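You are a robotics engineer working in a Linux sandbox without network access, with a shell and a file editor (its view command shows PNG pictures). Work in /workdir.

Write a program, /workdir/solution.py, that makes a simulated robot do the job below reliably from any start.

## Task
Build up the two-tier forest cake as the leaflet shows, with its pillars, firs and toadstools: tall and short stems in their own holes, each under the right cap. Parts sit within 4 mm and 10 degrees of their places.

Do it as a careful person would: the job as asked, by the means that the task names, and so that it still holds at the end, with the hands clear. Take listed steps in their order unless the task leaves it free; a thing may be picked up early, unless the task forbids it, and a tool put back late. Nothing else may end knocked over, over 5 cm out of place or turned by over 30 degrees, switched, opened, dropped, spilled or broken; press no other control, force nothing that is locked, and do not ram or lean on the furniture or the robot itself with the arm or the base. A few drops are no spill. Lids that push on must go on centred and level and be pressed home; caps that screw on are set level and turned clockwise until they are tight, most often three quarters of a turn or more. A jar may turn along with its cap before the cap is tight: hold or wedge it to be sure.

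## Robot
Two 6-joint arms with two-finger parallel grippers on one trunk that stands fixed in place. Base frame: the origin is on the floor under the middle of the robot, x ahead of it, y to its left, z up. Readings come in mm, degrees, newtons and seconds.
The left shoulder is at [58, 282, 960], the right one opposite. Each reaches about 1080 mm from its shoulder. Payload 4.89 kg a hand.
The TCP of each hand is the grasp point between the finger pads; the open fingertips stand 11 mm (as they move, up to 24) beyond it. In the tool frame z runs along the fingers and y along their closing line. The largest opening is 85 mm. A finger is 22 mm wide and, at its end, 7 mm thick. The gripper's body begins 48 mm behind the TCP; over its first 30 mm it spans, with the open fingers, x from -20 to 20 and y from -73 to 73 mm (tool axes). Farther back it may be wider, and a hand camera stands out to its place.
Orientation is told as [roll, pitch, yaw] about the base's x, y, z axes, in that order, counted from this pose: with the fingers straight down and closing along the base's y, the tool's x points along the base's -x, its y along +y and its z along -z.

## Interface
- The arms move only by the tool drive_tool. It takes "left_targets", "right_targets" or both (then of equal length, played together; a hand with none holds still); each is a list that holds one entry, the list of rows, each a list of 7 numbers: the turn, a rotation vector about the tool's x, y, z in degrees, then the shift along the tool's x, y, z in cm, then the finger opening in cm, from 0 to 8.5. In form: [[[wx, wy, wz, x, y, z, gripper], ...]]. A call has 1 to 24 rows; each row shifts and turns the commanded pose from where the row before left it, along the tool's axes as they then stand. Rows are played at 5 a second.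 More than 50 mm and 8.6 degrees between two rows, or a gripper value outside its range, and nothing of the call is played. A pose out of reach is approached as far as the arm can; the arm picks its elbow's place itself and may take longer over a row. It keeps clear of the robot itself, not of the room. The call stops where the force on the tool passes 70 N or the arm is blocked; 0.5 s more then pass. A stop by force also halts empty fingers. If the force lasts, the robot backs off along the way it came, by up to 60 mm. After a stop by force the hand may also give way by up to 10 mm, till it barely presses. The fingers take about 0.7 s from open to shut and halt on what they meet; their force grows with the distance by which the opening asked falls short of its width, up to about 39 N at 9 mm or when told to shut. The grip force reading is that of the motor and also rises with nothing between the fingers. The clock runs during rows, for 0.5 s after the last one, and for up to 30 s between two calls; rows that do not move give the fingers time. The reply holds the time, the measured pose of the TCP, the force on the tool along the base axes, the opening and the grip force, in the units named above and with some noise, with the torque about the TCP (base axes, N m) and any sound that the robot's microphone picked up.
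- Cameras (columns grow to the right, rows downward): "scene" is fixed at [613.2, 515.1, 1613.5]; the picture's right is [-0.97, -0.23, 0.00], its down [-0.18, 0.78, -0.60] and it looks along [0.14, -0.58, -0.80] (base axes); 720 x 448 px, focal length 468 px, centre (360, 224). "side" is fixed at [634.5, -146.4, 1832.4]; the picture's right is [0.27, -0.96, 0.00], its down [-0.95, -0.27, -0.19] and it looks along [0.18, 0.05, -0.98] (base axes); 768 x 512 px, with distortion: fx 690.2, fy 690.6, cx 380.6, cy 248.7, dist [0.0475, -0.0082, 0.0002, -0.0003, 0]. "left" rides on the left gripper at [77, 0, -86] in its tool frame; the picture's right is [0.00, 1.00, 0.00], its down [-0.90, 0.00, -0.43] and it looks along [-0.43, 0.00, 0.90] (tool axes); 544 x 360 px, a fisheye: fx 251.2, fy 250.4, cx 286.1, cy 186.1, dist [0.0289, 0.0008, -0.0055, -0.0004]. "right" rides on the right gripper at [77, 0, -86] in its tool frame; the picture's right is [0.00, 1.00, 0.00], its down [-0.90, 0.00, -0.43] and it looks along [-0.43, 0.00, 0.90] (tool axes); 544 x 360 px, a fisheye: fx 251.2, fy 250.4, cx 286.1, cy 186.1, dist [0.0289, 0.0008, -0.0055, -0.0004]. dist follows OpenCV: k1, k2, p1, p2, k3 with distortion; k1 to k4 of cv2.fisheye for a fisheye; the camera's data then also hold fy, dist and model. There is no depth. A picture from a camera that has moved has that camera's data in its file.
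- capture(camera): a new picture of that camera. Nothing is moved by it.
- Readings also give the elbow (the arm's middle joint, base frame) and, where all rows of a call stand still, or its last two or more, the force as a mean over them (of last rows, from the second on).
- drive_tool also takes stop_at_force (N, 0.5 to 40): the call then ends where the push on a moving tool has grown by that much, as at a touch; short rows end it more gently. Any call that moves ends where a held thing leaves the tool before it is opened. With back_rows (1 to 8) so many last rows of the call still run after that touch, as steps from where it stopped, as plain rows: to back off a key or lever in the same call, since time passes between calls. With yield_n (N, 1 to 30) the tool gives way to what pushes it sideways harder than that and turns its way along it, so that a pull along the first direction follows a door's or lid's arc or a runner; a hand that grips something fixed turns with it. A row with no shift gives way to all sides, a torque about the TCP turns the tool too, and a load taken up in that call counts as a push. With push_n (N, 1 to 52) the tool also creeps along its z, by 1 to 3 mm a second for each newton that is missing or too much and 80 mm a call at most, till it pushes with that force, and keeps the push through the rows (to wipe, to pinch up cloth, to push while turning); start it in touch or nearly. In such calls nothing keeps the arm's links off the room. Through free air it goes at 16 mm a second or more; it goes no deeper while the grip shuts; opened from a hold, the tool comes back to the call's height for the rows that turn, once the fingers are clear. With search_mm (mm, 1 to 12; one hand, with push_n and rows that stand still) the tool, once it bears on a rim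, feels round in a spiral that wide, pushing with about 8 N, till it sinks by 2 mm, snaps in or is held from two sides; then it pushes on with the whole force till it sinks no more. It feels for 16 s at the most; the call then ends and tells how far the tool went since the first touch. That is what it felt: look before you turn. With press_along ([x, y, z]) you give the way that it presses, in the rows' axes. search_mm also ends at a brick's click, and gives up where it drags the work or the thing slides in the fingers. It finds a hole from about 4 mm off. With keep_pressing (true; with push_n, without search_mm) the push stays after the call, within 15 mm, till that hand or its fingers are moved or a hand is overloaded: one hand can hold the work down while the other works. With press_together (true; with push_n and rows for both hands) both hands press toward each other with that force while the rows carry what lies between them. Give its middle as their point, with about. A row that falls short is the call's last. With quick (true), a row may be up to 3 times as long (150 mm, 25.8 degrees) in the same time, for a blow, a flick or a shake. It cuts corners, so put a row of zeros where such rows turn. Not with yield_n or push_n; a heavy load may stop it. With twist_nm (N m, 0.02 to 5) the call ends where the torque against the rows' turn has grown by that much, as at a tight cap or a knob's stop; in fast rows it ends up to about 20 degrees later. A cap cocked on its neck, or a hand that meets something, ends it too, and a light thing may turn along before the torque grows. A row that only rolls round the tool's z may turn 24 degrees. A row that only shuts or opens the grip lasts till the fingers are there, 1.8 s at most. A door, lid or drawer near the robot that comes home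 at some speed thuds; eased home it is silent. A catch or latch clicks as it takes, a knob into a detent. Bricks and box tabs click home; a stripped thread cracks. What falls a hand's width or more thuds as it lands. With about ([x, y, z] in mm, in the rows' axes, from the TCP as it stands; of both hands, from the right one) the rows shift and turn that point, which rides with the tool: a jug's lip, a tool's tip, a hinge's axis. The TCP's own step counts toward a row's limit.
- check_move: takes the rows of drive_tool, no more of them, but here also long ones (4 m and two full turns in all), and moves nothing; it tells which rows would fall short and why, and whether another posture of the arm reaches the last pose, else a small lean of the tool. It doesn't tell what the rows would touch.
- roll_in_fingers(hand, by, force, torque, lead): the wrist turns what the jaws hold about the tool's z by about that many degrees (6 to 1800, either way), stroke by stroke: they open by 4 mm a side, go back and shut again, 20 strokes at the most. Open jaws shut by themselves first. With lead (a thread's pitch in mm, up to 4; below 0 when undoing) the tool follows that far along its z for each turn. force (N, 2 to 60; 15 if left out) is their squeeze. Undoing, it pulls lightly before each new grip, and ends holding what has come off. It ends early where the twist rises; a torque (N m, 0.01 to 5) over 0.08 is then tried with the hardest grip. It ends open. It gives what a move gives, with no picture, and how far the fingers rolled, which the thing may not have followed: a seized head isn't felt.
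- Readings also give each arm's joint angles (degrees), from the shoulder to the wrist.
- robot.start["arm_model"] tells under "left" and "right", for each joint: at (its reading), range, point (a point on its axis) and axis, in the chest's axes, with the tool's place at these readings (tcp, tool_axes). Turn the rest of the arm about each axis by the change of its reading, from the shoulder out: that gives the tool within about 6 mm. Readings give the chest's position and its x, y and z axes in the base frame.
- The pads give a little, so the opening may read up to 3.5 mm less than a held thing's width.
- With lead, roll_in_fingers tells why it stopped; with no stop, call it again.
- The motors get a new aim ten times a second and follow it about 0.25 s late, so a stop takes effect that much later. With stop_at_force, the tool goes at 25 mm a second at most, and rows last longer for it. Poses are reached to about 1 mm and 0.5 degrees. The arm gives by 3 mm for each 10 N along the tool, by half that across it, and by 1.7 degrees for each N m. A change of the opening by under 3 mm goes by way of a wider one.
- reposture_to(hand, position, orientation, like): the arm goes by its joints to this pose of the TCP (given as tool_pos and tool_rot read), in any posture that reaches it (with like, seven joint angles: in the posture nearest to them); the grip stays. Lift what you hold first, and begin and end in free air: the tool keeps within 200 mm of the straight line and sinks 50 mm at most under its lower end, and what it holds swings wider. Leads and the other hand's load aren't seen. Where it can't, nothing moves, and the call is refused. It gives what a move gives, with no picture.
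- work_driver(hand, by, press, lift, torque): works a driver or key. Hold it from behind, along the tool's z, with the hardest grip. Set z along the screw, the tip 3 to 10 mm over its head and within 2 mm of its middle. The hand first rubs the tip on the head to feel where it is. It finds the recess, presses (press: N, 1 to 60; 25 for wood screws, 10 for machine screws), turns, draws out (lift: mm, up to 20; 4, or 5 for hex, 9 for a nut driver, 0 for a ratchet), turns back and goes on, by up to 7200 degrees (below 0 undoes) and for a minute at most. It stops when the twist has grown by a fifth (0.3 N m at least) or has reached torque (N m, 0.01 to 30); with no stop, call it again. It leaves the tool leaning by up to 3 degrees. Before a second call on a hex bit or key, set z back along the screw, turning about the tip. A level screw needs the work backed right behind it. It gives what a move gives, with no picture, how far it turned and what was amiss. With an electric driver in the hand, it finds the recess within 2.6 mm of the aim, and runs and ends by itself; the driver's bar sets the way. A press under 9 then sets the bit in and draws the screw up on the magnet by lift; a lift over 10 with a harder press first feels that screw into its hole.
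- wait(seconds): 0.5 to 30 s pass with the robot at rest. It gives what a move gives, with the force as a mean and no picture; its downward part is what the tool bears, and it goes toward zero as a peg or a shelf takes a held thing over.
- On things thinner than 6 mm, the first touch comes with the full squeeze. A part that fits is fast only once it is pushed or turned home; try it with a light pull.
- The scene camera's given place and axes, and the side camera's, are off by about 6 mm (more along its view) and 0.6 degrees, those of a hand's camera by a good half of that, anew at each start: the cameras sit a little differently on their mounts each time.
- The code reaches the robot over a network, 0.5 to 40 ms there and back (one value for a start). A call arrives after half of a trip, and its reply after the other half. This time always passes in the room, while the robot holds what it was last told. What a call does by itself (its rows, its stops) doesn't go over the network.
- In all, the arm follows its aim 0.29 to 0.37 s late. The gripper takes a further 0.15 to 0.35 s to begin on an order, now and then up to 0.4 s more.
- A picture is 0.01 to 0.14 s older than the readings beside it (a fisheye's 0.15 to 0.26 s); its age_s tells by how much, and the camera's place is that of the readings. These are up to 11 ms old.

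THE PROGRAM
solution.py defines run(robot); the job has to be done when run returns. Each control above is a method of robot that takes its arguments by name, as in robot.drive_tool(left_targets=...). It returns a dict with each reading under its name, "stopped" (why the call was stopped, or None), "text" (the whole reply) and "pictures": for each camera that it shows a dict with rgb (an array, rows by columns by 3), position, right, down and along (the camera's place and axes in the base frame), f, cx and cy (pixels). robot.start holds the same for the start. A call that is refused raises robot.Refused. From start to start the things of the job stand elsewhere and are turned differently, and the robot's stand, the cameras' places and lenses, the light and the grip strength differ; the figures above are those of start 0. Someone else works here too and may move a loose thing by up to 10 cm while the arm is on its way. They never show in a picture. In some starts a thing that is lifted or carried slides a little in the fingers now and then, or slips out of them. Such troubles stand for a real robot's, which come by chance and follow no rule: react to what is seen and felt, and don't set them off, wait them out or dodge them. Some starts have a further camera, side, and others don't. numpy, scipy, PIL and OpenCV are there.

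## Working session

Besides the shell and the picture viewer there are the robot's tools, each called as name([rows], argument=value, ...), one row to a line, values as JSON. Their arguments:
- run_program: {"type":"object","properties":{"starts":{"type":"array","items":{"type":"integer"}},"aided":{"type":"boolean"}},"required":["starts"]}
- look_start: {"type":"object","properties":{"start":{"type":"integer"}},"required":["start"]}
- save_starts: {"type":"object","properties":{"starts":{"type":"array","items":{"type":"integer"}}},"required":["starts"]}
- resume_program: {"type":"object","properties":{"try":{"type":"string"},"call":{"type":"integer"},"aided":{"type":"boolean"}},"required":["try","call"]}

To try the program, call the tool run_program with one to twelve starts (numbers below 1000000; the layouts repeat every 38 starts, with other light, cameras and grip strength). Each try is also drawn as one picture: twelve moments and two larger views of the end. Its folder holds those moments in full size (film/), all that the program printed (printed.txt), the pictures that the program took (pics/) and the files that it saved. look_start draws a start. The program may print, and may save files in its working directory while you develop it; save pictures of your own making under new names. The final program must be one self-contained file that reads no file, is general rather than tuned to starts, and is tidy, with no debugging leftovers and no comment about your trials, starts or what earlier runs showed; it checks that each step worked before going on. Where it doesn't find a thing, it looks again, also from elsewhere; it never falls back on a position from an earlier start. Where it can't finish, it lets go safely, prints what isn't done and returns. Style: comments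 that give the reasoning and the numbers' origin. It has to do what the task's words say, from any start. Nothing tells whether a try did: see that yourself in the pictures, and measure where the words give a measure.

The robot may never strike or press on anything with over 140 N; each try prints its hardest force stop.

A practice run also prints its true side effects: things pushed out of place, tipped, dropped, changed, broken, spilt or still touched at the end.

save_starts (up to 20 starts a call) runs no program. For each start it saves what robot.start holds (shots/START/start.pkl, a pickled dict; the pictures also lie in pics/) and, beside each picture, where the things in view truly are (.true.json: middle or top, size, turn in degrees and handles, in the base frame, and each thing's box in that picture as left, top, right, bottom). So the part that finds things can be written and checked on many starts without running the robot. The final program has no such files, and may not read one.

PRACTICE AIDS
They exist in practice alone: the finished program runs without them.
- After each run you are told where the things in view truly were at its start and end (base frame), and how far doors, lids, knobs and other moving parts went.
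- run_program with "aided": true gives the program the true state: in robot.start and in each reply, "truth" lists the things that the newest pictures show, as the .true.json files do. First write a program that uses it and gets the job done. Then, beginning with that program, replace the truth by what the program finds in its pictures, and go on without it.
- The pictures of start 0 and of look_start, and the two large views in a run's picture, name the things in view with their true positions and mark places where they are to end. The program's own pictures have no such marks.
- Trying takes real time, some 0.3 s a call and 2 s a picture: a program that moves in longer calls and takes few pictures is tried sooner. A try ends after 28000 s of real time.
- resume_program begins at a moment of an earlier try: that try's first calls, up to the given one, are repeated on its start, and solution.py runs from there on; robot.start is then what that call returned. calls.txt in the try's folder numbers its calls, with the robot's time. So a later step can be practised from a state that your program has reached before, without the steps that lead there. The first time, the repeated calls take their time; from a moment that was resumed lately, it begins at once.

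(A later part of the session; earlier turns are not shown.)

```bash
cd /workdir; cat src/p3_view.py src/p4_bench.py
```

```text
# ---------------------------------------------------------------------------------------------
# Pictures
# ---------------------------------------------------------------------------------------------
# Colours as brightness, green over red and green over blue (logarithms, counted from the table's
# colour), and how far each strays with the shade; read off the parts in close-up pictures.
COLOURS = {name: np.array(rows) for name, rows in {
    "board": [(-0.29, 0.25, 0.32), (0.6, 0.08, 0.10)],
    "rack": [(-0.22, -0.14, 0.07), (0.4, 0.05, 0.07)],
    "slate": [(-0.57, 0.11, -0.22), (0.4, 0.06, 0.06)],
    "fir": [(-0.79, 0.34, 0.11), (0.4, 0.12, 0.09)],
    "red": [(-0.30, -0.55, -0.15), (0.5, 0.20, 0.10)],
    "yellow": [(-0.14, -0.08, 0.44), (0.5, 0.08, 0.13)],
    "brown": [(-0.39, -0.19, 0.0), (0.35, 0.055, 0.07)],
    "cream": [(0.0, 0.03, -0.02), (0.6, 0.08, 0.12)],
}.items()}


class View:
    """A picture with its camera."""

    def __init__(self, picture, mount=np.zeros(6), tint=None):
        self.picture = picture
        self.tint = tint    # the table's colour as this camera shows it
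        self.rgb = picture["rgb"].astype(np.float32)
        self.grey = self.rgb.mean(axis=2)
        # Logarithms make an edge as strong in shadow as in light; the 12 keeps the grain of black down.
        self.log = np.log(cv2.GaussianBlur(self.rgb, (0, 0), 0.7) + 12.0)
        self.free = np.ones(self.grey.shape, np.uint8)      # 1 where the picture shows the scene
        if picture.get("model") == "fisheye":
            rows, columns = np.indices(self.grey.shape)
            self.free[np.hypot(columns - picture["cx"], rows - picture["cy"]) > 1.1 * picture["f"]] = 0
        left, _, right = np.linalg.svd(np.stack([picture[k] for k in ("right", "down", "along")], 1))
        self.given_axes = left @ right
        self.remount(mount)
        self.hands = []     # (boxes, place, axes) of the hands, which may hide things
        self.load = None    # and a part that one of them holds
        self.maps = {}

    def retint(self, tint):
        self.tint, self.maps = tint, {}

    def remount(self, mount):
        self.eye = self.picture["position"] + self.given_axes @ mount[:3]
        self.axes = self.given_axes @ turn(mount[3:])

    def project(self, points):
        """Pixel (column, row) of base-frame points."""
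        camera = self.picture
        x, y, z = np.moveaxis((points - self.eye) @ self.axes, -1, 0)
        if camera.get("model") == "fisheye":
            radius = np.hypot(x, y) + 1e-9
            angle = np.arctan2(radius, z)
            scale = angle * np.polyval([*camera["dist"][::-1], 1.0], np.minimum(angle, 1.5) ** 2) / radius
        else:
            scale = 1 / np.maximum(z, 1.0)
            if "dist" in camera:    # the tangential terms stay far below a pixel
                scale = scale * np.polyval([*camera["dist"][1::-1], 1.0], np.minimum((x * x + y * y) * scale ** 2, 2))
        return np.stack([camera["cx"] + camera["f"] * x * scale,
                         camera["cy"] + camera.get("fy", camera["f"]) * y * scale], -1)

    @staticmethod
    def sample(image, pixels):
        """Values of an image at pixels of any array shape; 0 outside it."""
        flat = pixels.reshape(-1, 2).astype(np.float32)
        padded = np.pad(flat, ((0, -len(flat) % 1024 or 1024), (0, 0))).reshape(-1, 1024, 2)    # remap wants a picture
        values = cv2.remap(image, padded, None, cv2.INTER_LINEAR)
        return values.reshape(-1, *image.shape[2:])[:len(flat)].reshape(pixels.shape[:-1] + image.shape[2:])

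    def shows(self, pixels):
        return self.sample(self.free, pixels) > 0

    def likeness(self, name):
        """How well each pixel fits a colour, 0 to 1.  The cream parts are hardly told from the table
        by their colour, but what faces upward on them is whiter: "spot" marks such small patches."""
        if name not in self.maps:
            if name == "spot":
                raised = cv2.morphologyEx(self.log[..., 2], cv2.MORPH_TOPHAT, (disc(11, 1, 11) > 0.5).astype(np.uint8))
                bluer = (self.log[..., 2] - self.log[..., 0]) - np.float32(self.tint[2] - self.tint[0])
                self.maps[name] = np.clip(raised / 0.2 - 0.15, 0, 1) * np.clip(bluer / 0.08 - 0.9, 0, 1)
            else:
                colour = (self.log - self.tint) @ np.array([[1 / 3, -1, 0], [1 / 3, 1, 1], [1 / 3, 0, -1]])
                mean, spread = COLOURS[name]
                self.maps[name] = np.exp(-0.5 * np.sum(((colour - mean) / spread) ** 2, axis=2)).astype(np.float32)
        return self.maps[name]

    def edge_field(self):
        """Each pixel's edge as a vector at twice its normal's angle, so that dark-to-light and
        light-to-dark count alike.  Faint edges reach nearly the same length, 1, as strong ones."""
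        gx, gy = (cv2.Sobel(self.log, -1, *order, scale=1 / 8) for order in ((1, 0), (0, 1)))
        field = np.stack([dot(gx, gx) - dot(gy, gy), 2 * dot(gx, gy)], -1)
        strength = norm(field)
        floor = 4 * np.percentile(strength[self.free > 0], 30) + 1e-4       # keeps the grain down
        return (field / (cv2.dilate(strength, np.ones((3, 3), np.uint8)) + floor)[..., None]).astype(np.float32)

    def behind_hands(self, points):
        hidden = [boxes_block(boxes + np.array([-1, 1] * 3), p, R, self.eye, points) for boxes, p, R in self.hands]
        return np.any(hidden + ([self.load.blocks(self.eye, points)] if self.load else []), axis=0)

    def hide_hand(self, arm):
        """Marks where a hand covers the picture."""
        for box in hand_boxes(arm.opening)[:9 if norm(arm.p - self.eye) < 125 else None]:
            points = box_points(box + 0.7 * np.array([-1, 1] * 3), 20.0) @ arm.R.T + arm.p
            points = points[(points - self.eye) @ self.axes[:, 2] > 5]
            if len(points) > 2:
                cv2.fillConvexPoly(self.free, cv2.convexHull(self.project(points).round().astype(np.int32)), 0)

    def flat(self, image, middle, half, size):
        """An image laid out on the level plane round a point, at size mm a cell (rows along x, columns
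        along y), and where that is in sight."""
        x, y = [np.arange(-round(h / size), round(h / size) + 1) * size for h in np.broadcast_to(half, 2)]
        pixels = self.project(middle + np.stack(np.broadcast_arrays(x[:, None], y, 0.0), -1))
        return self.sample(image, pixels), self.shows(pixels)


def disc(radius, size, half):
    """A square of cells, half mm to each side, that holds 1 within a radius and 0 outside it."""
    steps = np.arange(-round(half / size), round(half / size) + 1) * size
    return np.clip((radius - np.hypot(steps[:, None], steps)) / size + 0.5, 0, 1).astype(np.float32)


def hole_map(view, middle, half, radius, size):
    """How much each cell of the plane round a point looks like the middle of a dark hole, -1 to 1."""
    rim = round((radius + 3.0) / size) * size
    image, seen = view.flat(view.log.mean(axis=2), middle, round(half / size) * size + rim, size)
    template = 1 - disc(radius, size, rim)
    match = cv2.matchTemplate(image, template, cv2.TM_CCOEFF_NORMED)
    whole = cv2.matchTemplate(seen.astype(np.float32), np.ones_like(template), cv2.TM_CCORR) > 0.9 * template.size
    return np.where(whole, match, 0.0)


def find_hole(view, mouth, radius, search):
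    """The middle of a hole's mouth within search mm of where it is expected, or None."""
    if unit(view.eye - mouth)[2] < 0.35:    # seen so flat that it is a slit
        return None
    match = hole_map(view, mouth, search, radius, 0.5)
    if match.max() < 0.7:
        return None
    mouth = mouth + [*(np.array(np.unravel_index(match.argmax(), match.shape)) - len(match) // 2) * 0.5, 0.0]
    # The rim is where it gets brighter fastest along each spoke; a circle is laid through that.
    spokes, steps = heading(np.arange(32) * 360 / 32), np.arange(radius - 2.2, radius + 2.2, 0.1)
    pixels = view.project(mouth + spokes[:, None] * steps[:, None])
    profiles = map_coordinates(view.grey, [pixels[..., 1], pixels[..., 0]], order=3, prefilter=False, mode="nearest")
    rim = steps[gaussian_filter1d(profiles, 3, axis=1, order=1, mode="nearest").argmax(axis=1)]
    fit = least_squares(lambda c: spokes[:, :2] @ c[:2] + c[2] - rim, [0, 0, radius], loss="cauchy", f_scale=0.2)
    if np.median(abs(fit.fun)) > 0.3 or abs(fit.x[2] - radius) > 0.8:
        return None
    return mouth + [*fit.x[:2], 0.0]


def match_holes(views, holes, middle, search, yaws):
    """The pose (x, y, yaw) near middle at which a pattern of holes fits the views best, and how well."""
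    extent = np.ceil(max(norm(mouth[:2]) for mouth, _ in holes)) + 1
    maps = {(z, radius): np.max([hole_map(view, np.array([*middle[:2], z]), extent + search, radius, 1.0)
                                 for view in views], axis=0).clip(0) ** 2
            for z, radius in {(mouth[2], radius) for mouth, radius in holes}}
    width, best = 2 * int(search) + 1, (-1.0, None)
    for yaw in yaws:
        total = 0
        for mouth, radius in holes:
            x, y = (on_table((0, 0, yaw), mouth)[:2] + extent).round().astype(int)
            total = total + maps[mouth[2], radius][x:x + width, y:y + width] / len(holes)
        if total.max() > best[0]:
            shift = np.array(np.unravel_index(total.argmax(), total.shape)) - int(search)
            best = (total.max(), np.array([*(middle[:2] + shift), yaw]))
    return best[1], best[0]


def sight_holes(view, pose, holes, search):
    """Those of a body's holes that a view shows: their places on the body, and where they are seen."""
    found = [(mouth, find_hole(view, on_table(pose, mouth), radius, search)) for mouth, radius in holes]
    found = [pair for pair in found if pair[1] is not None]
    return np.array([pair[0] for pair in found]).reshape(-1, 3), np.array([pair[1] for pair in found]).reshape(-1, 3)


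def fit_pose(pose, mouths, seen):
    """Moves a body's pose so that its holes lie where they were seen; the old pose counts a little,
    which settles what a single hole leaves open."""
    def misfit(x):
        return np.r_[(on_table(x, mouths) - seen)[:, :2].ravel(), 0.03 * (x - pose) * [1, 1, 3]]

    fit = least_squares(misfit, pose, loss="soft_l1", f_scale=0.4)
    return fit.x, norm(on_table(fit.x, mouths) - seen)


def calibrate(cake, shots):
    """Fits the cake's pose and the mounts of the hand cameras to the holes seen in shots, a list of
    (arm, view).  Returns the pose, and the typical misfit in pixels."""
    arms = list(dict.fromkeys(arm for arm, _ in shots))
    for search in (9.0, 3.0):
        sightings = []
        for arm, view in shots:
            view.remount(arm.mount)
            mouths, seen = sight_holes(view, cake, CAKE_HOLES, search)
            sightings.append((arms.index(arm), view, mouths, view.project(seen)))
        count = sum(len(mouths) for _, _, mouths, _ in sightings)
        if count < 3 * len(shots):
            raise Trouble("too few of the cake's holes are in sight")

        def misfit(x):
            mounts, errors = x[3:].reshape(-1, 6), []
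            for index, view, mouths, pixels in sightings:
                view.remount(mounts[index])
                errors.append((view.project(on_table(x[:3], mouths)) - pixels).ravel())
            # A mount is off by about 2 mm across its view, 5 along it and 0.25 degrees; a hole is seen to 0.4 pixels.
            return np.concatenate(errors + [(0.4 * mounts / [2, 2, 5, 0.25, 0.25, 0.25]).ravel()])

        fit = least_squares(misfit, np.concatenate([cake] + [arm.mount for arm in arms]), loss="soft_l1", f_scale=0.6)
        cake = fit.x[:3]
        for arm, mount in zip(arms, fit.x[3:].reshape(-1, 6)):
            arm.mount = mount
    for arm, view in shots:
        view.remount(arm.mount)
    return cake, np.median(abs(fit.fun[:2 * count]))


# ---------------------------------------------------------------------------------------------
# What stands on the table
# ---------------------------------------------------------------------------------------------
CELL = 1.5
CORNER = np.array([450.0, -900.0])      # of the grid of heights, which covers what the arms reach
GRID = np.stack(np.indices((640, 1200)), -1) * CELL + CORNER
MARGINS = (1.5, 3.0, 4.5, 7.5, 12.0, 18.0)


def cells(points):
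    index = ((points[..., :2] - CORNER) / CELL + 0.5).astype(np.int32)
    return index[..., 0].clip(0, GRID.shape[0] - 1), index[..., 1].clip(0, GRID.shape[1] - 1)


class Relief:
    """The height of everything on the table, widened by each of the margins.  The hand comes and
    goes straight up and down, so a pose is free if all of the hand is above the relief."""

    def __init__(self, heights):
        self.levels = []
        for step in np.diff(MARGINS, prepend=0.0):
            heights = cv2.dilate(heights, (disc(step, CELL, step) > 0.2).astype(np.uint8))
            self.levels.append(heights)

    def room(self, fingers, rest):
        """How much room the hand has, from 0 (none) to 4.  The fingers, whose place is known best, get
        by with the smaller margins, and with 1 mm under their tips."""
        at_fingers, at_rest = cells(fingers), cells(rest)
        return sum(np.all(fingers[..., 2] > self.levels[k][at_fingers] + 1.0, axis=-1)
                   & np.all(rest[..., 2] > self.levels[k + 2][at_rest] + MARGINS[k + 2], axis=-1) for k in range(4))

    def lift(self, points):
        """How far points have to rise to clear everything by the widest margin."""
        return np.max(self.levels[-1][cells(points)] + MARGINS[-1] - points[..., 2], axis=-1)


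class Bench:
    """The things of the job, as far as they have been found."""

    def __init__(self):
        self.cake = None        # its pose: x, y, yaw
        self.trays = {}         # by kind
        self.loose = []         # parts that are still to be built in
        self.built = {}         # the others, by their seat
        self.tried = set()      # the seats to which a part has been brought
        self.surveyed = False

    def parts(self, without=()):
        return [part for part in self.loose + list(self.built.values()) if part not in without]

    def missing(self):
        return STOCK - collections.Counter(part.kind for part in self.parts())

    def add(self, part):
        """Books a part as built in if it sits in a seat (the task allows 4 mm and 10 degrees), else as loose."""
        for seat in SEATS:
            goal = Part(seat.kind, on_table(self.cake, seat.foot))
            if seat.kind == part.kind and norm(part.middle - goal.middle) < 3.2 and part.lean < 7:
                self.built[seat] = part
                return
        self.loose.append(part)

    def remove(self, part):
        self.loose = [other for other in self.loose if other is not part]
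        self.built = {seat: other for seat, other in self.built.items() if other is not part}

    def move_cake(self, pose):
        """What is built in goes along."""
        rotation = turn(UP * (pose[2] - self.cake[2]))
        shift = np.append(pose[:2], 0) - rotation @ np.append(self.cake[:2], 0)
        self.cake, self.built = pose, {seat: part.moved(rotation, shift) for seat, part in self.built.items()}

    def floor(self, points):
        """The height of the surface that a thing would rest on at these places."""
        x, y = points[..., 0], points[..., 1]
        height = np.full(x.shape, TABLE, np.float32)
        for tray in self.trays.values():
            c, s, _ = heading(tray.pose[2])
            u, v = x - tray.pose[0], y - tray.pose[1]
            height[(abs(c * u + s * v) < tray.half[0]) & (abs(c * v - s * u) < tray.half[1])] = tray.top
        if self.cake is not None:
            distance = np.hypot(x - self.cake[0], y - self.cake[1])
            height[distance < BOARD_RADIUS] = BOARD_TOP
            height[distance < CAKE_RADIUS] = CAKE_TOP
        return height

    def hidden(self, eye, points, without=()):
        """Which points something on the table hides from an eye."""
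        hidden = np.zeros(len(points), bool)
        for part in self.parts(without) + [Part("cake", [*self.cake[:2], TABLE - 0.5])]:
            # Only a part near the lines of sight needs the full test.
            reach = np.hypot(part.length / 2, part.outline[:, 1].max())
            if len(points) and norm(np.cross(unit(points - eye), part.middle - eye)).min() < reach:
                hidden |= part.blocks(eye, points)
        for tray in self.trays.values():
            hidden |= tray.blocks(eye, points)
        return hidden

    def relief(self, without=()):
        heights = self.floor(GRID)
        slices = [np.vstack(pair) for part in self.parts(without) for rings in [part.rings(3.0, 24)]
                  for pair in zip(rings, rings[1:])]
        layer = np.zeros_like(heights)
        for points in sorted(slices, key=lambda points: points[:, 2].max()):
            cv2.fillConvexPoly(layer, cv2.convexHull(np.stack(cells(points)[::-1], -1)), points[:, 2].max())
        heights = np.maximum(heights, layer)
        # Away from the job's things the table has not been looked at closely, so it counts as taken:
        # by boxes and the like, and behind the cake by the leaflet, which leans back and is 280 high.
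        known = heights > TABLE
        for part in without:
            known[cells(part.rings())] = True
        distance = CELL * cv2.distanceTransform((~known).astype(np.uint8), cv2.DIST_L2, 5).clip(0, 1000)
        behind = GRID[..., 0].astype(np.float32) - (self.cake[0] + 185.0 if self.cake is not None else 900.0)
        unknown = np.maximum(np.clip(2 * (distance - 90), 0, 65), np.clip(2 * np.minimum(behind, distance - 15), 0, 280))
        if not self.surveyed:
            unknown = np.maximum(unknown, 120.0)    # as high as a pillar in the rack
        return Relief(np.maximum(heights, TABLE + unknown).astype(np.float32))


# ---------------------------------------------------------------------------------------------
# Getting about
# ---------------------------------------------------------------------------------------------
ARM_GAP = 35.0      # kept between the two arms
SLACK = 4.0         # degrees kept from the joints' ends


class Rig:
    """The two arms over the bench."""

    def __init__(self, robot):
        self.robot = robot
        self.arms = [Arm(robot, "left"), Arm(robot, "right")]
        self.bench = Bench()

    def other(self, arm):
        return self.arms[arm is self.arms[0]]

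    def cloud(self, arm, p, R):
        """Points all over an arm and what it holds."""
        points = list(arm.body(p, R, arm.opening))
        if arm.held:
            points.append(arm.held.rings(8.0, 8).reshape(-1, 3) @ np.swapaxes(R, -1, -2) + p[..., None, :])
        return np.concatenate(points, axis=-2)

    def gap_to_other(self, arm):
        """A function that tells how near points come to the other arm, up to 100 mm.  An arm that holds
        a part is about to go down and up."""
        other = self.other(arm)
        rises = np.array([-40.0, 0.0, 40.0] if other.held else [0.0])
        tree = cKDTree(self.cloud(other, other.p + np.outer(rises, UP), np.array([other.R] * len(rises))).reshape(-1, 3))
        return lambda points: tree.query(points, distance_upper_bound=100.0)[0].min(axis=-1)

    def swept(self, arm, route, p, R):
        """Points all over an arm along a route, and on the way down to its goal."""
        places, axes = route
        return self.cloud(arm, np.vstack([places[::3], np.linspace(places[-1], p, 4)]), np.concatenate([axes[::3], [R] * 4]))[:, ::2]

    def route(self, arm, p, R, relief):
        """Poses that lead from above the arm's pose to above a goal, or None.  The joints turn evenly,
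        so none runs into its end; the hand rises once, as far as it has to, and sinks once."""
        t = np.linspace(0, 1, 90)[:, None]
        direct = (1 - t) * arm.joints(arm.p, arm.R)[0] + t * arm.joints(p, R)[0]
        for tuck in (0.0, 20.0, 45.0):     # bending the elbow on the way draws the hand in
            places, axes, _ = arm.chain(direct + tuck * np.sin(np.pi * t) * [0, -0.5, 1, 0.5, 0, 0])
            heights = np.maximum(places[:, 2] + relief.lift(self.cloud(arm, places, axes)),
                                 np.linspace(arm.p[2], p[2], len(t)))
            heights = maximum_filter1d(heights, 3)
            places[:, 2] = np.minimum(np.maximum.accumulate(heights), np.maximum.accumulate(heights[::-1])[::-1])
            if arm.joints(places, axes)[1].min() > 0:
                return places, axes
        return None

    def travel(self, arm, p, R, relief=None, descend=True, make_room=True):
        """Takes a hand to a pose, or to the end of the route straight above it."""
        relief = relief or self.bench.relief()
        route = self.route(arm, p, R, relief)
        if route is None:
            raise Trouble(f"the {arm.side} arm finds no way to {p.round()}")
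        if make_room and self.gap_to_other(arm)(self.swept(arm, route, p, R)).min() < 0.8 * ARM_GAP:
            self.park(self.other(arm), make_room=False)
        places, axes = route
        # Rows of at most 35 mm and 7.5 degrees; the robot rounds corners, which the margins allow for.
        rotations = Rotation.from_matrix(axes)
        turns = np.degrees((rotations[1:] * rotations[:-1].inv()).magnitude())
        clock = np.r_[0, np.cumsum(np.maximum(norm(np.diff(places, axis=0)) / 35, turns / 7.5) + 1e-6)]
        ticks = np.linspace(0, clock[-1], int(clock[-1]) + 2)[1:]
        rows = zip(np.stack([np.interp(ticks, clock, v) for v in places.T], -1), Slerp(clock, rotations)(ticks).as_matrix())
        stop = (places[0, 2] - arm.p[2] > 2 and arm.move(places[0])) or arm.follow(rows)
        if stop or norm(arm.p - places[-1]) > 8:
            raise Trouble(f"the {arm.side} arm was held up on its way: {stop}")
        if descend and places[-1, 2] - p[2] > 2:
            arm.move(p, R)

    def park(self, arm, make_room=True):
        """Takes a hand to its own side, clear of the table and of all that the other arm does."""
        place = np.array([480.0, arm.sign * 520.0, 1050.0])
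        if norm(arm.p - place) > 20:
            self.travel(arm, place, tool_axes(0, 0, 0), make_room=make_room)

    def shoot(self, arm):
        """A picture from a hand where it stands, with the hands that may hide things in it."""
        view = arm.look()
        view.hands = [(hand_boxes(a.opening)[:9 if a is arm else None], a.p, a.R) for a in self.arms]
        return view

    def vantage(self, arm, points, cost, distance, without, relief):
        """A tool pose from which the arm's camera sees points, or None.  cost rates the directions from
        the points to the camera; 1 weighs as much as a degree off the ideal direction."""
        other, target = self.other(arm), points.mean(axis=0)
        # The target shows above the picture's middle, away from the fingers, by the angle "raised".
        azimuth, elevation, twist, stretch, raised = combinations(
            np.arange(0, 360, 15), (-30, -15, 0, 15, 25, 35, 45, 60, 75, 89), np.arange(0, 360, 30), (1.0, 1.25, 1.55), (8, 24))
        outward = heading(azimuth) * np.cos(np.radians(elevation))[:, None] + np.outer(np.sin(np.radians(elevation)), UP)
        right = heading(azimuth + 90)
        aim = np.stack([right, np.cross(right, outward), -outward], -1)
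        R = aim @ turn(np.outer(twist, UP)) @ turn(np.outer(raised, [-1, 0, 0])) @ CAMERA_AXES.T
        eyes = target + distance * stretch[:, None] * outward
        p = eyes - R @ CAMERA
        q, slack = arm.joints(p, R)
        costs = (cost(outward) + 60 * (stretch - 1) + 0.06 * abs(q - arm.joints(arm.p, arm.R)[0]).max(axis=1)
                 + 0.5 * np.maximum(angle_between(R[..., 2], -UP) - 60, 0) + (0.1 if other.held else 0.6) * raised)
        gap = self.gap_to_other(arm) if other.held else lambda points: np.full(points.shape[:-2], np.inf)
        least = min(0.8 * ARM_GAP, gap(self.cloud(arm, arm.p, arm.R)) - 8)      # on the way there
        order = np.flatnonzero(slack > 2 * SLACK)
        order = order[np.argsort(costs[order])]
        best, unseen = (np.inf, None), {}
        for batch in np.array_split(order, len(order) // 100 + 1):
            if not len(batch) or costs[batch[0]] > best[0]:
                break
            clouds = self.cloud(arm, p[batch], R[batch])
            free = relief.lift(clouds) < 0
            free[free] = gap(clouds[free][:, ::7]) > ARM_GAP
            for k, cloud in zip(batch[free], clouds[free]):
                key = tuple(eyes[k].round())
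                if key not in unseen:
                    hidden = self.bench.hidden(eyes[k], points, without)
                    unseen[key] = np.mean(hidden | boxes_block(hand_boxes(other.opening), other.p, other.R, eyes[k], points))
                total = costs[k] + 150 * unseen[key]
                if total < best[0] and gap(cloud) > ARM_GAP:
                    route = self.route(arm, p[k], R[k], relief)
                    if route and gap(self.swept(arm, route, p[k], R[k])).min() > least:
                        best = (total, (p[k], R[k]))
        return best[1]

    def observe(self, arm, points, cost, distance=200.0, without=()):
        """Takes an arm's camera to where it sees points well, and returns its picture."""
        relief = self.bench.relief()
        pose = self.vantage(arm, points, cost, distance, without, relief)
        if pose is None:
            raise Trouble(f"the {arm.side} camera cannot get to see {points.mean(axis=0).round()}")
        self.travel(arm, *pose, relief)
        return self.shoot(arm)


def looking_from(azimuth, elevation):
    """A cost for Rig.vantage that asks for one direction."""
    ideal = heading(azimuth) * np.cos(np.radians(elevation)) + UP * np.sin(np.radians(elevation))
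    return lambda outward: angle_between(outward, ideal)
```

```bash
cd /workdir; cat src/p5_find.py src/p6_plan.py
```

```text
# ---------------------------------------------------------------------------------------------
# Finding things
# ---------------------------------------------------------------------------------------------
OFFSETS = np.arange(-14.0, 14.1, 0.5)       # pixels across an expected edge at which it is looked for
SCATTER = np.random.default_rng(0).normal(size=(400, 6))


def freedoms(shifts=(), turns=()):
    """The ways a thing may be off, as rows of a shift and a turn, each of the size to be expected."""
    return np.array([[*shift, 0, 0, 0] for shift in shifts] + [[0, 0, 0, *spin] for spin in turns], float)


def leeway(level, height, lean, spin=0.0):
    return freedoms(np.diag([level, level, height]), np.diag([lean, lean, spin]))


class Match:
    """A thing's edges laid over pictures.  For each point of them that is in sight: how much there is
    an edge at each offset across it, and how far it shifts as the thing moves."""

    def __init__(self, thing, views, bench, without=()):
        self.thing = thing
        profiles, slopes, weights, rims = [np.zeros((0, len(OFFSETS)))], [np.zeros((0, 6))], [[]], [[]]
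        self.sight = 0.0        # how many whole sights of the thing the views add up to
        for view in views:
            points, directions = thing.edges(view.eye)
            count = len(points)
            keep = view.shows(view.project(points)) & ~view.behind_hands(points)
            points, directions = points[keep], directions[keep]
            keep = ~bench.hidden(view.eye, points, without)
            points, directions = points[keep], directions[keep]
            if len(points) < 8:
                continue
            pixels = view.project(points)
            jacobian = view.project(points[:, None] + np.eye(3)) - pixels[:, None]
            along = np.einsum("nk,nkj->nj", directions, jacobian)
            normal = unit(along[:, ::-1] * [1, -1])
            doubled = np.stack([normal[:, 0] ** 2 - normal[:, 1] ** 2, 2 * normal[:, 0] * normal[:, 1]], -1)
            field = view.sample(view.edge_field, pixels[:, None] + OFFSETS[:, None] * normal[:, None])
            profiles.append(dot(field, doubled[:, None]))
            slope = dot(jacobian, normal[:, None])
            slopes.append(np.hstack([slope, np.radians(np.cross(points - thing.middle, slope))]))
            weights.append(np.minimum(norm(along), 1.5))        # by the edge's length in the picture
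            rims.append(abs(directions @ thing.axis) < 0.01)
            self.sight += len(points) / count
        self.profiles, self.slopes, self.weights = np.vstack(profiles), np.vstack(slopes), np.concatenate(weights)
        self.rims = np.concatenate(rims)
        self.score = self.rate(self.profiles[:, abs(OFFSETS) < 0.6].max(axis=1))

    def rate(self, found):
        """A score from 0 to 1.  Rims and flanks both have to fit, as any long edge would do for a flank."""
        overall = self.weights @ found / (self.weights.sum() + 10)
        rims, flanks = ((weights @ found + 10 * overall) / (weights.sum() + 10)
                        for weights in (self.weights * self.rims, self.weights * (1 - self.rims)))
        return np.sqrt(np.maximum(rims, 0) * np.maximum(flanks, 0))

    def shifted(self, step):
        rotation = turn(step[3:])
        return self.thing.moved(rotation, self.thing.middle - rotation @ self.thing.middle + step[:3])

    def scatter(self, ways, blur):
        """The best of many trial steps, and its score."""
        trials = SCATTER[:, :len(ways)] * np.linspace(0, 1.1, len(SCATTER))[:, None] ** 0.5
        index = np.rint((self.slopes @ (trials @ ways).T - OFFSETS[0]) * 2).astype(int).clip(0, len(OFFSETS) - 1)
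        profiles = gaussian_filter1d(self.profiles, 2 * blur, axis=1)
        scores = self.rate(np.take_along_axis(profiles, index, axis=1))
        best = np.argmax(scores - 0.003 * dot(trials, trials))
        return trials[best] @ ways, scores[best]

    def polish(self, ways, so_far):
        """The step that draws each point to the edge beside it, by least squares.  Edges are seen to
        about a pixel, and neighbouring points err together, so that each counts for a tenth."""
        slopes, x = self.slopes @ ways.T, np.zeros(len(ways))
        so_far = so_far @ np.linalg.pinv(ways)
        for width in (1.6, 1.6, 1.2, 1.2, 0.9, 0.9, 0.9, 0.9):
            pull = self.profiles.clip(0) ** 2 * np.exp(-0.5 * ((OFFSETS - (slopes @ x)[:, None]) / width) ** 2)
            mass = pull.sum(axis=1) + 1e-9
            weighted = slopes.T * (0.3 * self.weights * mass / (mass + 1))
            x = np.linalg.solve(weighted @ slopes + np.eye(len(ways)), weighted @ (pull @ OFFSETS / mass) - so_far)
        return x @ ways


def fit(thing, views, bench, ways, without=()):
    """Moves a thing, in the given ways, to where the pictures show its edges, and scores it."""
    without, total = [thing, *without], np.zeros(6)
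    for stage in range(4):
        match = Match(thing, views, bench, without)
        step = match.scatter(ways / (1 + 2 * stage), 1.5 - 0.7 * stage)[0] if stage < 2 else match.polish(ways, total)
        thing, total = match.shifted(step), total + step
    match = Match(thing, views, bench, without)
    thing.score, thing.sight = match.score, match.sight
    return thing


def facing(views, point, count):
    """The nearest views that have a point in their picture."""
    views = [view for view in views if view.shows(view.project(point))]
    return sorted(views, key=lambda view: norm(view.eye - point))[:count]


def colour_map(views, name, points):
    """How well points have a colour in all views; near views count for more."""
    total = weights = 1e-3
    for view in views:
        pixels = view.project(points)
        weight = view.shows(pixels) / (1 + (norm(points - view.eye) / 300) ** 4)
        total, weights = total + weight * view.sample(view.likeness(name), pixels), weights + weight
    return (total / (weights + 0.15)).astype(np.float32)


def level_grid(middle, half, size, z):
    x, y = [middle[k] + np.arange(-half[k], half[k] + 1e-6, size) for k in (0, 1)]
    return np.stack(np.broadcast_arrays(x[:, None], y, z), -1)


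def best_match(image, template):
    match = cv2.filter2D(image, -1, template.astype(np.float32), borderType=cv2.BORDER_CONSTANT)
    return match.max(), np.unravel_index(match.argmax(), match.shape)


def table_tint(view):
    """The table's colour in a picture, roughly: most of what the hands see at first is table."""
    image, seen = view.flat(view.log, np.array([850.0, 0.0, TABLE]), (200, 500), 5.0)
    return np.median(image[seen], axis=0)


def board_tint(views, bench):
    """The same from the cake's board, which is the same green on any table."""
    points, colours = on_table(bench.cake, polar(140.0, 0, BOARD_TOP) @ turn(np.outer(np.arange(0, 360, 3), UP))), []
    for view in views:
        pixels = view.project(points)
        colours += list(view.sample(view.log, pixels)[view.shows(pixels) & ~bench.hidden(view.eye, points)])
    return np.median(colours, axis=0) - [-0.3, -0.05, -0.37]


def relocate(pose, holes, views, bench):
    """The pose of the cake or the rack by those of its holes that the views show, and how many they are."""
    sightings = []
    for view in views:
        rims = [on_table(pose, mouth + radius * heading(np.arange(0, 360, 90)) + UP) for mouth, radius in holes]
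        clear = [hole for hole, rim in zip(holes, rims) if norm(rim[0] - view.eye) < 330
                 and not np.any(view.behind_hands(rim) | bench.hidden(view.eye, rim))]
        sightings.append((view, *sight_holes(view, pose, clear, 5.0)))

    def misfit(x):
        """In pixels, of which a hole is off by half a one; the old pose is good to 1.5 mm and 0.7 degrees."""
        errors = [(view.project(on_table(x, mouths)) - view.project(seen)).ravel() for view, mouths, seen in sightings]
        return np.concatenate(errors + [0.5 * (x - pose) / [1.5, 1.5, 0.7]])

    return least_squares(misfit, pose, loss="soft_l1", f_scale=0.5).x, sum(len(seen) for _, _, seen in sightings)


def find_cake(views):
    """The middle of the cake, roughly, by its green board; or None."""
    grid = level_grid((850, 0), (400, 700), 4.0, BOARD_TOP)
    ring = disc(BOARD_RADIUS, 4.0, 172) - disc(CAKE_RADIUS + 4, 4.0, 172)
    score, at = best_match(colour_map(views, "board", grid), (2 * ring - disc(170, 4.0, 172)) / ring.sum())
    return grid[at][:2] if score > 0.15 else None


def find_tray(kind, views, bench):
    """The rack or the slate, by its colour and then by its rim; or None."""
    half, top = TRAYS[kind]
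    grid, patch = level_grid(bench.cake, (320, 640), 4.0, top), level_grid((0, 0), (168, 168), 4.0, 0.0)
    image, found = colour_map(views, kind, grid), []
    for yaw in range(0, 180, 6):
        outside = np.max(abs(patch @ turn(UP * yaw))[..., :2] - half, axis=-1)
        score, at = best_match(image, (2.0 * (outside < 0) - (outside < 18)) / np.sum(outside < 0))
        found.append((score, *grid[at][:2], yaw))
    score, *pose = max(found)
    tray = Tray(kind, pose)
    tray = fit(tray, facing(views, tray.middle, 6), bench, leeway(5, 0, 0, 3))
    return tray if score > 0.15 and tray.score > 0.25 else None


def usual_leeway(part):
    """How far off a part that rests somewhere may be from a first guess."""
    if part.kind in CAPS:
        return leeway(4, 2, 10)
    if part.lean < 20:
        return leeway(3, 0.4, 1.5)
    level, down = across(part.axis)
    return freedoms([3 * level, part.length / 8 * part.axis, 1.5 * down], [4 * level, 10 * UP])


def colour_fit(part, views, bench, without=()):
    """How well the part has its colour where the views show it, 0 to 1."""
    name = part.kind if part.kind in COLOURS else "cream"
    heights = np.linspace(0.7, 0.85, 5) if part.kind == "tier" else np.linspace(0.35, 0.75, 5)
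    found = [0.0]
    for view in views:
        points = part.at(heights * part.length)
        points = points + unit(view.eye - points) * part.radius(heights * part.length)[:, None]
        pixels = view.project(points)
        seen = view.shows(pixels) & ~view.behind_hands(points) & ~bench.hidden(view.eye, points, [part, *without])
        found += list(view.sample(view.likeness(name), pixels)[seen])
    return np.mean(found)


def peaks(image, shapes, count):
    """The cells at which an image best shows one of the shapes on an empty ground, and which shape."""
    matches = []
    for shape in shapes:
        ground = cv2.dilate(shape, disc(3, 1, 3).round().astype(np.uint8)) - shape
        matches.append(cv2.filter2D(image, -1, shape / shape.sum() - 0.8 * ground / ground.sum()))
    match = np.max(matches, axis=0)
    found = np.argwhere((match == cv2.dilate(match, np.ones((9, 9), np.uint8))) & (match > 0.06))
    found = sorted(map(tuple, found), key=lambda at: -match[at])[:count]
    return [(at, int(np.argmax([match[at] for match in matches]))) for at in found]


def lying(kind, place, way, bench):
    """The pose in which a part lies over a place, pointing one way: its weight is as low as it can get."""
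    shape = Part(kind, np.zeros(3))
    heights = np.linspace(0, shape.length, 81)
    radii = shape.radius(heights)
    centre = np.average(heights, weights=radii ** 2)
    pitch = np.radians(np.arange(-40.0, 41.0))[:, None]
    floor = bench.floor(place + ((heights - centre) * np.cos(pitch))[..., None] * way)
    z = np.max(floor + radii * np.cos(pitch) - (heights - centre) * np.sin(pitch), axis=1)
    axis = np.cos(pitch[z.argmin()]) * way + np.sin(pitch[z.argmin()]) * UP
    return Part(kind, [*place[:2], z.min()] - centre * axis, axis)


def hole_guesses(kind, bench):
    """Poses that a part would have in the rack, or built in."""
    if kind not in CAPS + ("tier",) and "rack" in bench.trays:
        for mouth in on_table(bench.trays["rack"].pose, RACK_MOUTHS):
            yield Part(kind, mouth - UP * (RACK_PILLAR_DEPTH if kind == "pillar" else PEG))
    for seat in SEATS:
        if seat.kind == kind and seat in bench.tried:
            yield Part(kind, on_table(bench.cake, seat.foot))


def colour_guesses(kind, count, views, bench, middle, half):
    """Poses for a part wherever its colour shows at the height at which it would if it stood or lay there."""
    size, colour = 2.5, kind if kind in COLOURS else "spot"
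    floor, patch = level_grid(middle, half, size, 0.0), level_grid((0, 0), (70, 70), size, 0.0)
    floor[..., 2] = bench.floor(floor)
    length, radius = OUTLINE[kind][-1, 0], OUTLINE[kind][:, 1].max()
    height, spread = (10.0, radius) if kind in CAPS else (38.0, 10.0) if kind == "fir" else (length - 5, 7.0)
    for at, _ in peaks(colour_map(views, colour, floor + UP * height), [disc(spread, size, 30)], count):
        yield Part(kind, floor[at])
        if kind in CAPS:
            yield Part(kind, floor[at] + length * UP, -UP)
    if kind in CAPS + ("tier",):
        return
    extent = 22.0 if kind == "fir" else length / 2      # only a fir's crown is green
    ways = heading(np.arange(0, 180.0, 15))
    shapes = [((abs(patch @ way) < extent) & (abs(patch @ np.cross(UP, way)) < 0.75 * radius)).astype(np.float32) for way in ways]
    for (at, k), sign in itertools.product(peaks(colour_map(views, colour, floor + UP * 11), shapes, count), (1, -1)):
        # Near a step in the floor, a little more to the front or back makes for quite another slope.
        poses = [lying(kind, floor[at] + shift * ways[k], sign * ways[k], bench) for shift in (0, -9, 9)]
        yield from (pose for n, pose in enumerate(poses) if all(angle_between(pose.axis, other.axis) > 5 for other in poses[:n]))


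def confirm(part, views, bench, without=()):
    """A guess, fitted to the pictures, or None if they do not bear it out.  True parts score from 0.3
    upward, and mere chance up to 0.2."""
    views = facing(views, part.middle, 6)
    if colour_fit(part, views, bench, without) < 0.15:
        return None
    match = Match(part, views[:4], bench, without)
    step, score = match.scatter(usual_leeway(part), 1.5)
    if score < 0.06:
        return None
    part = fit(match.shifted(step), views, bench, usual_leeway(part), without)
    core = part.at(np.linspace(0.1 if part.lean > 20 else 0.7, 0.9, 9) * part.length)
    if part.score < 0.24 or np.any(core[:, 2] < bench.floor(core)) or colour_fit(part, views, bench, without) < 0.25:
        return None
    return part


def find_parts(kinds, views, bench, middle, half):
    """Looks for the missing parts of some kinds, in holes and then in a stretch of the table.  The best
    fits are taken first, as a part also half fits guesses of other kinds at its place."""
    for in_holes in (True, False):
        guesses = [guess for kind, count in bench.missing().items() if kind in kinds for guess in (
            hole_guesses(kind, bench) if in_holes else colour_guesses(kind, count + 6, views, bench, middle, half))]
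        found = [confirm(guess, views, bench) for guess in guesses if not any(map(guess.overlaps, bench.parts()))]
        for part in sorted(filter(None, found), key=lambda part: -part.score):
            if bench.missing()[part.kind] and not any(map(part.overlaps, bench.parts())):
                bench.add(part)
# ---------------------------------------------------------------------------------------------
# Planning grips
# ---------------------------------------------------------------------------------------------
# The heights over its foot at which each kind may be gripped, the better first; a fir's are its rims.
GRIP_HEIGHTS = {"pillar": (98.0,), "tall": (36.0,), "short": (25.0, 28.5, 32.5), "fir": (26.1, 46.1, 61.1), "tier": (80.0,),
                **dict.fromkeys(CAPS, (6.5, 8.5))}
# Where on the pad that point may lie: across the pad, and back from its end.  Near a corner it holds
# less well, but only there can a slanting finger take what lies close to the table.
PAD_SPOTS = [(0.0, 11.0), (0.0, 7.0), (0.0, 4.5)] + [(side * x, back) for x, back in ((4, 7), (6, 5), (7.5, 3.5)) for side in (1, -1)]
PLAY = 9.0          # the fingers open by so much more than a part is wide
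ROOM_COSTS = np.array([np.inf, 14.0, 6.0, 2.0, 0.0])
AZIMUTHS = np.arange(0.0, 360.0, 15.0)

Grip = collections.namedtuple("Grip", "cost held width")
Plan = collections.namedtuple("Plan", "cost arm grip azimuth", defaults=(np.inf, None, None, None))


@functools.lru_cache(maxsize=None)
def grips(kind):
    """The ways to hold a kind of part, the best first.  Its axis lies between the pads, and may slant
    to either side of the fingers' direction."""
    shape, found = Part(kind, np.zeros(3)), []
    for tilt, (rank, height), (x, back) in itertools.product(range(-80, 81, 10), enumerate(GRIP_HEIGHTS[kind]), PAD_SPOTS):
        axis, width = turn([0.0, tilt, 0.0]) @ -UP, 2 * shape.radius(height)
        held = Part(kind, np.array([x, 0.0, fingertip(width) - back]) - height * axis, axis)
        heights = np.arange(0.0, shape.length)
        between = heights[(abs(held.at(heights)[:, 0]) < PAD_HALF) & (held.at(heights)[:, 2] < fingertip(width))]
        if 2 * shape.radius(between).max() < width + 1.8:      # else the pads would meet a wider place first
            found.append(Grip(40 / min(back, PAD_HALF - abs(x)) + 2 * rank + (tilt / 20) ** 2, held, width))
    return sorted(found, key=lambda grip: grip.cost)


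def poses_for(held, part, azimuths):
    """Tool poses that bring a held part onto a part's pose, turned about its axis by the azimuths."""
    first = unit(np.cross([0.0, 1.0, 0.0], held.axis))
    closing = heading(azimuths)[..., :2] @ np.array(across(part.axis))
    axis = np.broadcast_to(part.axis, closing.shape)
    R = np.stack([np.cross(closing, axis), closing, axis], -1) @ np.array([first, np.cross(held.axis, first), held.axis])
    return part.foot - R @ held.foot, R


def rate_poses(arm, grip, part, azimuths, bench, relief):
    """What it costs to take or leave a part at each azimuth, coming from above; inf where it cannot be done."""
    costs, (p, R) = np.full(len(azimuths), np.inf), poses_for(grip.held, part, azimuths)
    tips = np.stack(combinations((-PAD_HALF, PAD_HALF), np.array([-0.5, 0.5]) * (grip.width + 7), fingertip(grip.width)), -1)
    tips = tips @ np.swapaxes(R, -1, -2) + p[:, None]
    slack = arm.joints(p, R)[1]
    k = np.flatnonzero((slack > SLACK) & np.all(tips[..., 2] > bench.floor(tips) + 1.8, axis=1))
    if len(k):
        fingers, rest = arm.body(p[k], R[k], grip.width + PLAY)
        load = grip.held.rings(12.0, 6).reshape(-1, 3) @ np.swapaxes(R[k], -1, -2) + p[k, None]
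        lift = np.maximum(relief.lift(np.concatenate([fingers, rest, load], axis=1)), 35.0)
        slack = np.minimum(slack[k], arm.joints(p[k] + lift[:, None] * UP, R[k])[1])
        costs[k] = (ROOM_COSTS[relief.room(fingers, rest)] + np.where(slack > SLACK, 30 / np.maximum(slack, SLACK), np.inf)
                    + 10 * abs(R[k, 2, 1])      # fingers that close level press nothing sideways
                    + 0.03 * np.maximum(-arm.sign * (p[k] - 200 * R[k, :, 2])[:, 1], 0))    # leaves the other arm its side
    return costs


def plan_grips(arms, part, goals, bench):
    """For each goal, the best plan to take a part there: the arm, the grip, and its azimuth at the part."""
    relief, plans = bench.relief([part]), [Plan()] * len(goals)
    for grip, arm in itertools.product(grips(part.kind), arms):
        if all(plan.cost < grip.cost for plan in plans):
            break
        taking = grip.cost + rate_poses(arm, grip, part, AZIMUTHS, bench, relief)
        for k, goal in enumerate(goals):
            if taking.min() < plans[k].cost:
                leaving = rate_poses(arm, grip, goal, AZIMUTHS, bench, relief)
                # The tier's pegs are hidden till it is lifted, so some turn in every quarter has to be open.
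                total = taking.min() + (leaving.reshape(4, -1).min(axis=0).max() if part.kind == "tier" else leaving.min())
                if total < plans[k].cost:
                    plans[k] = Plan(total, arm, grip, AZIMUTHS[taking.argmin()])
    return plans
```

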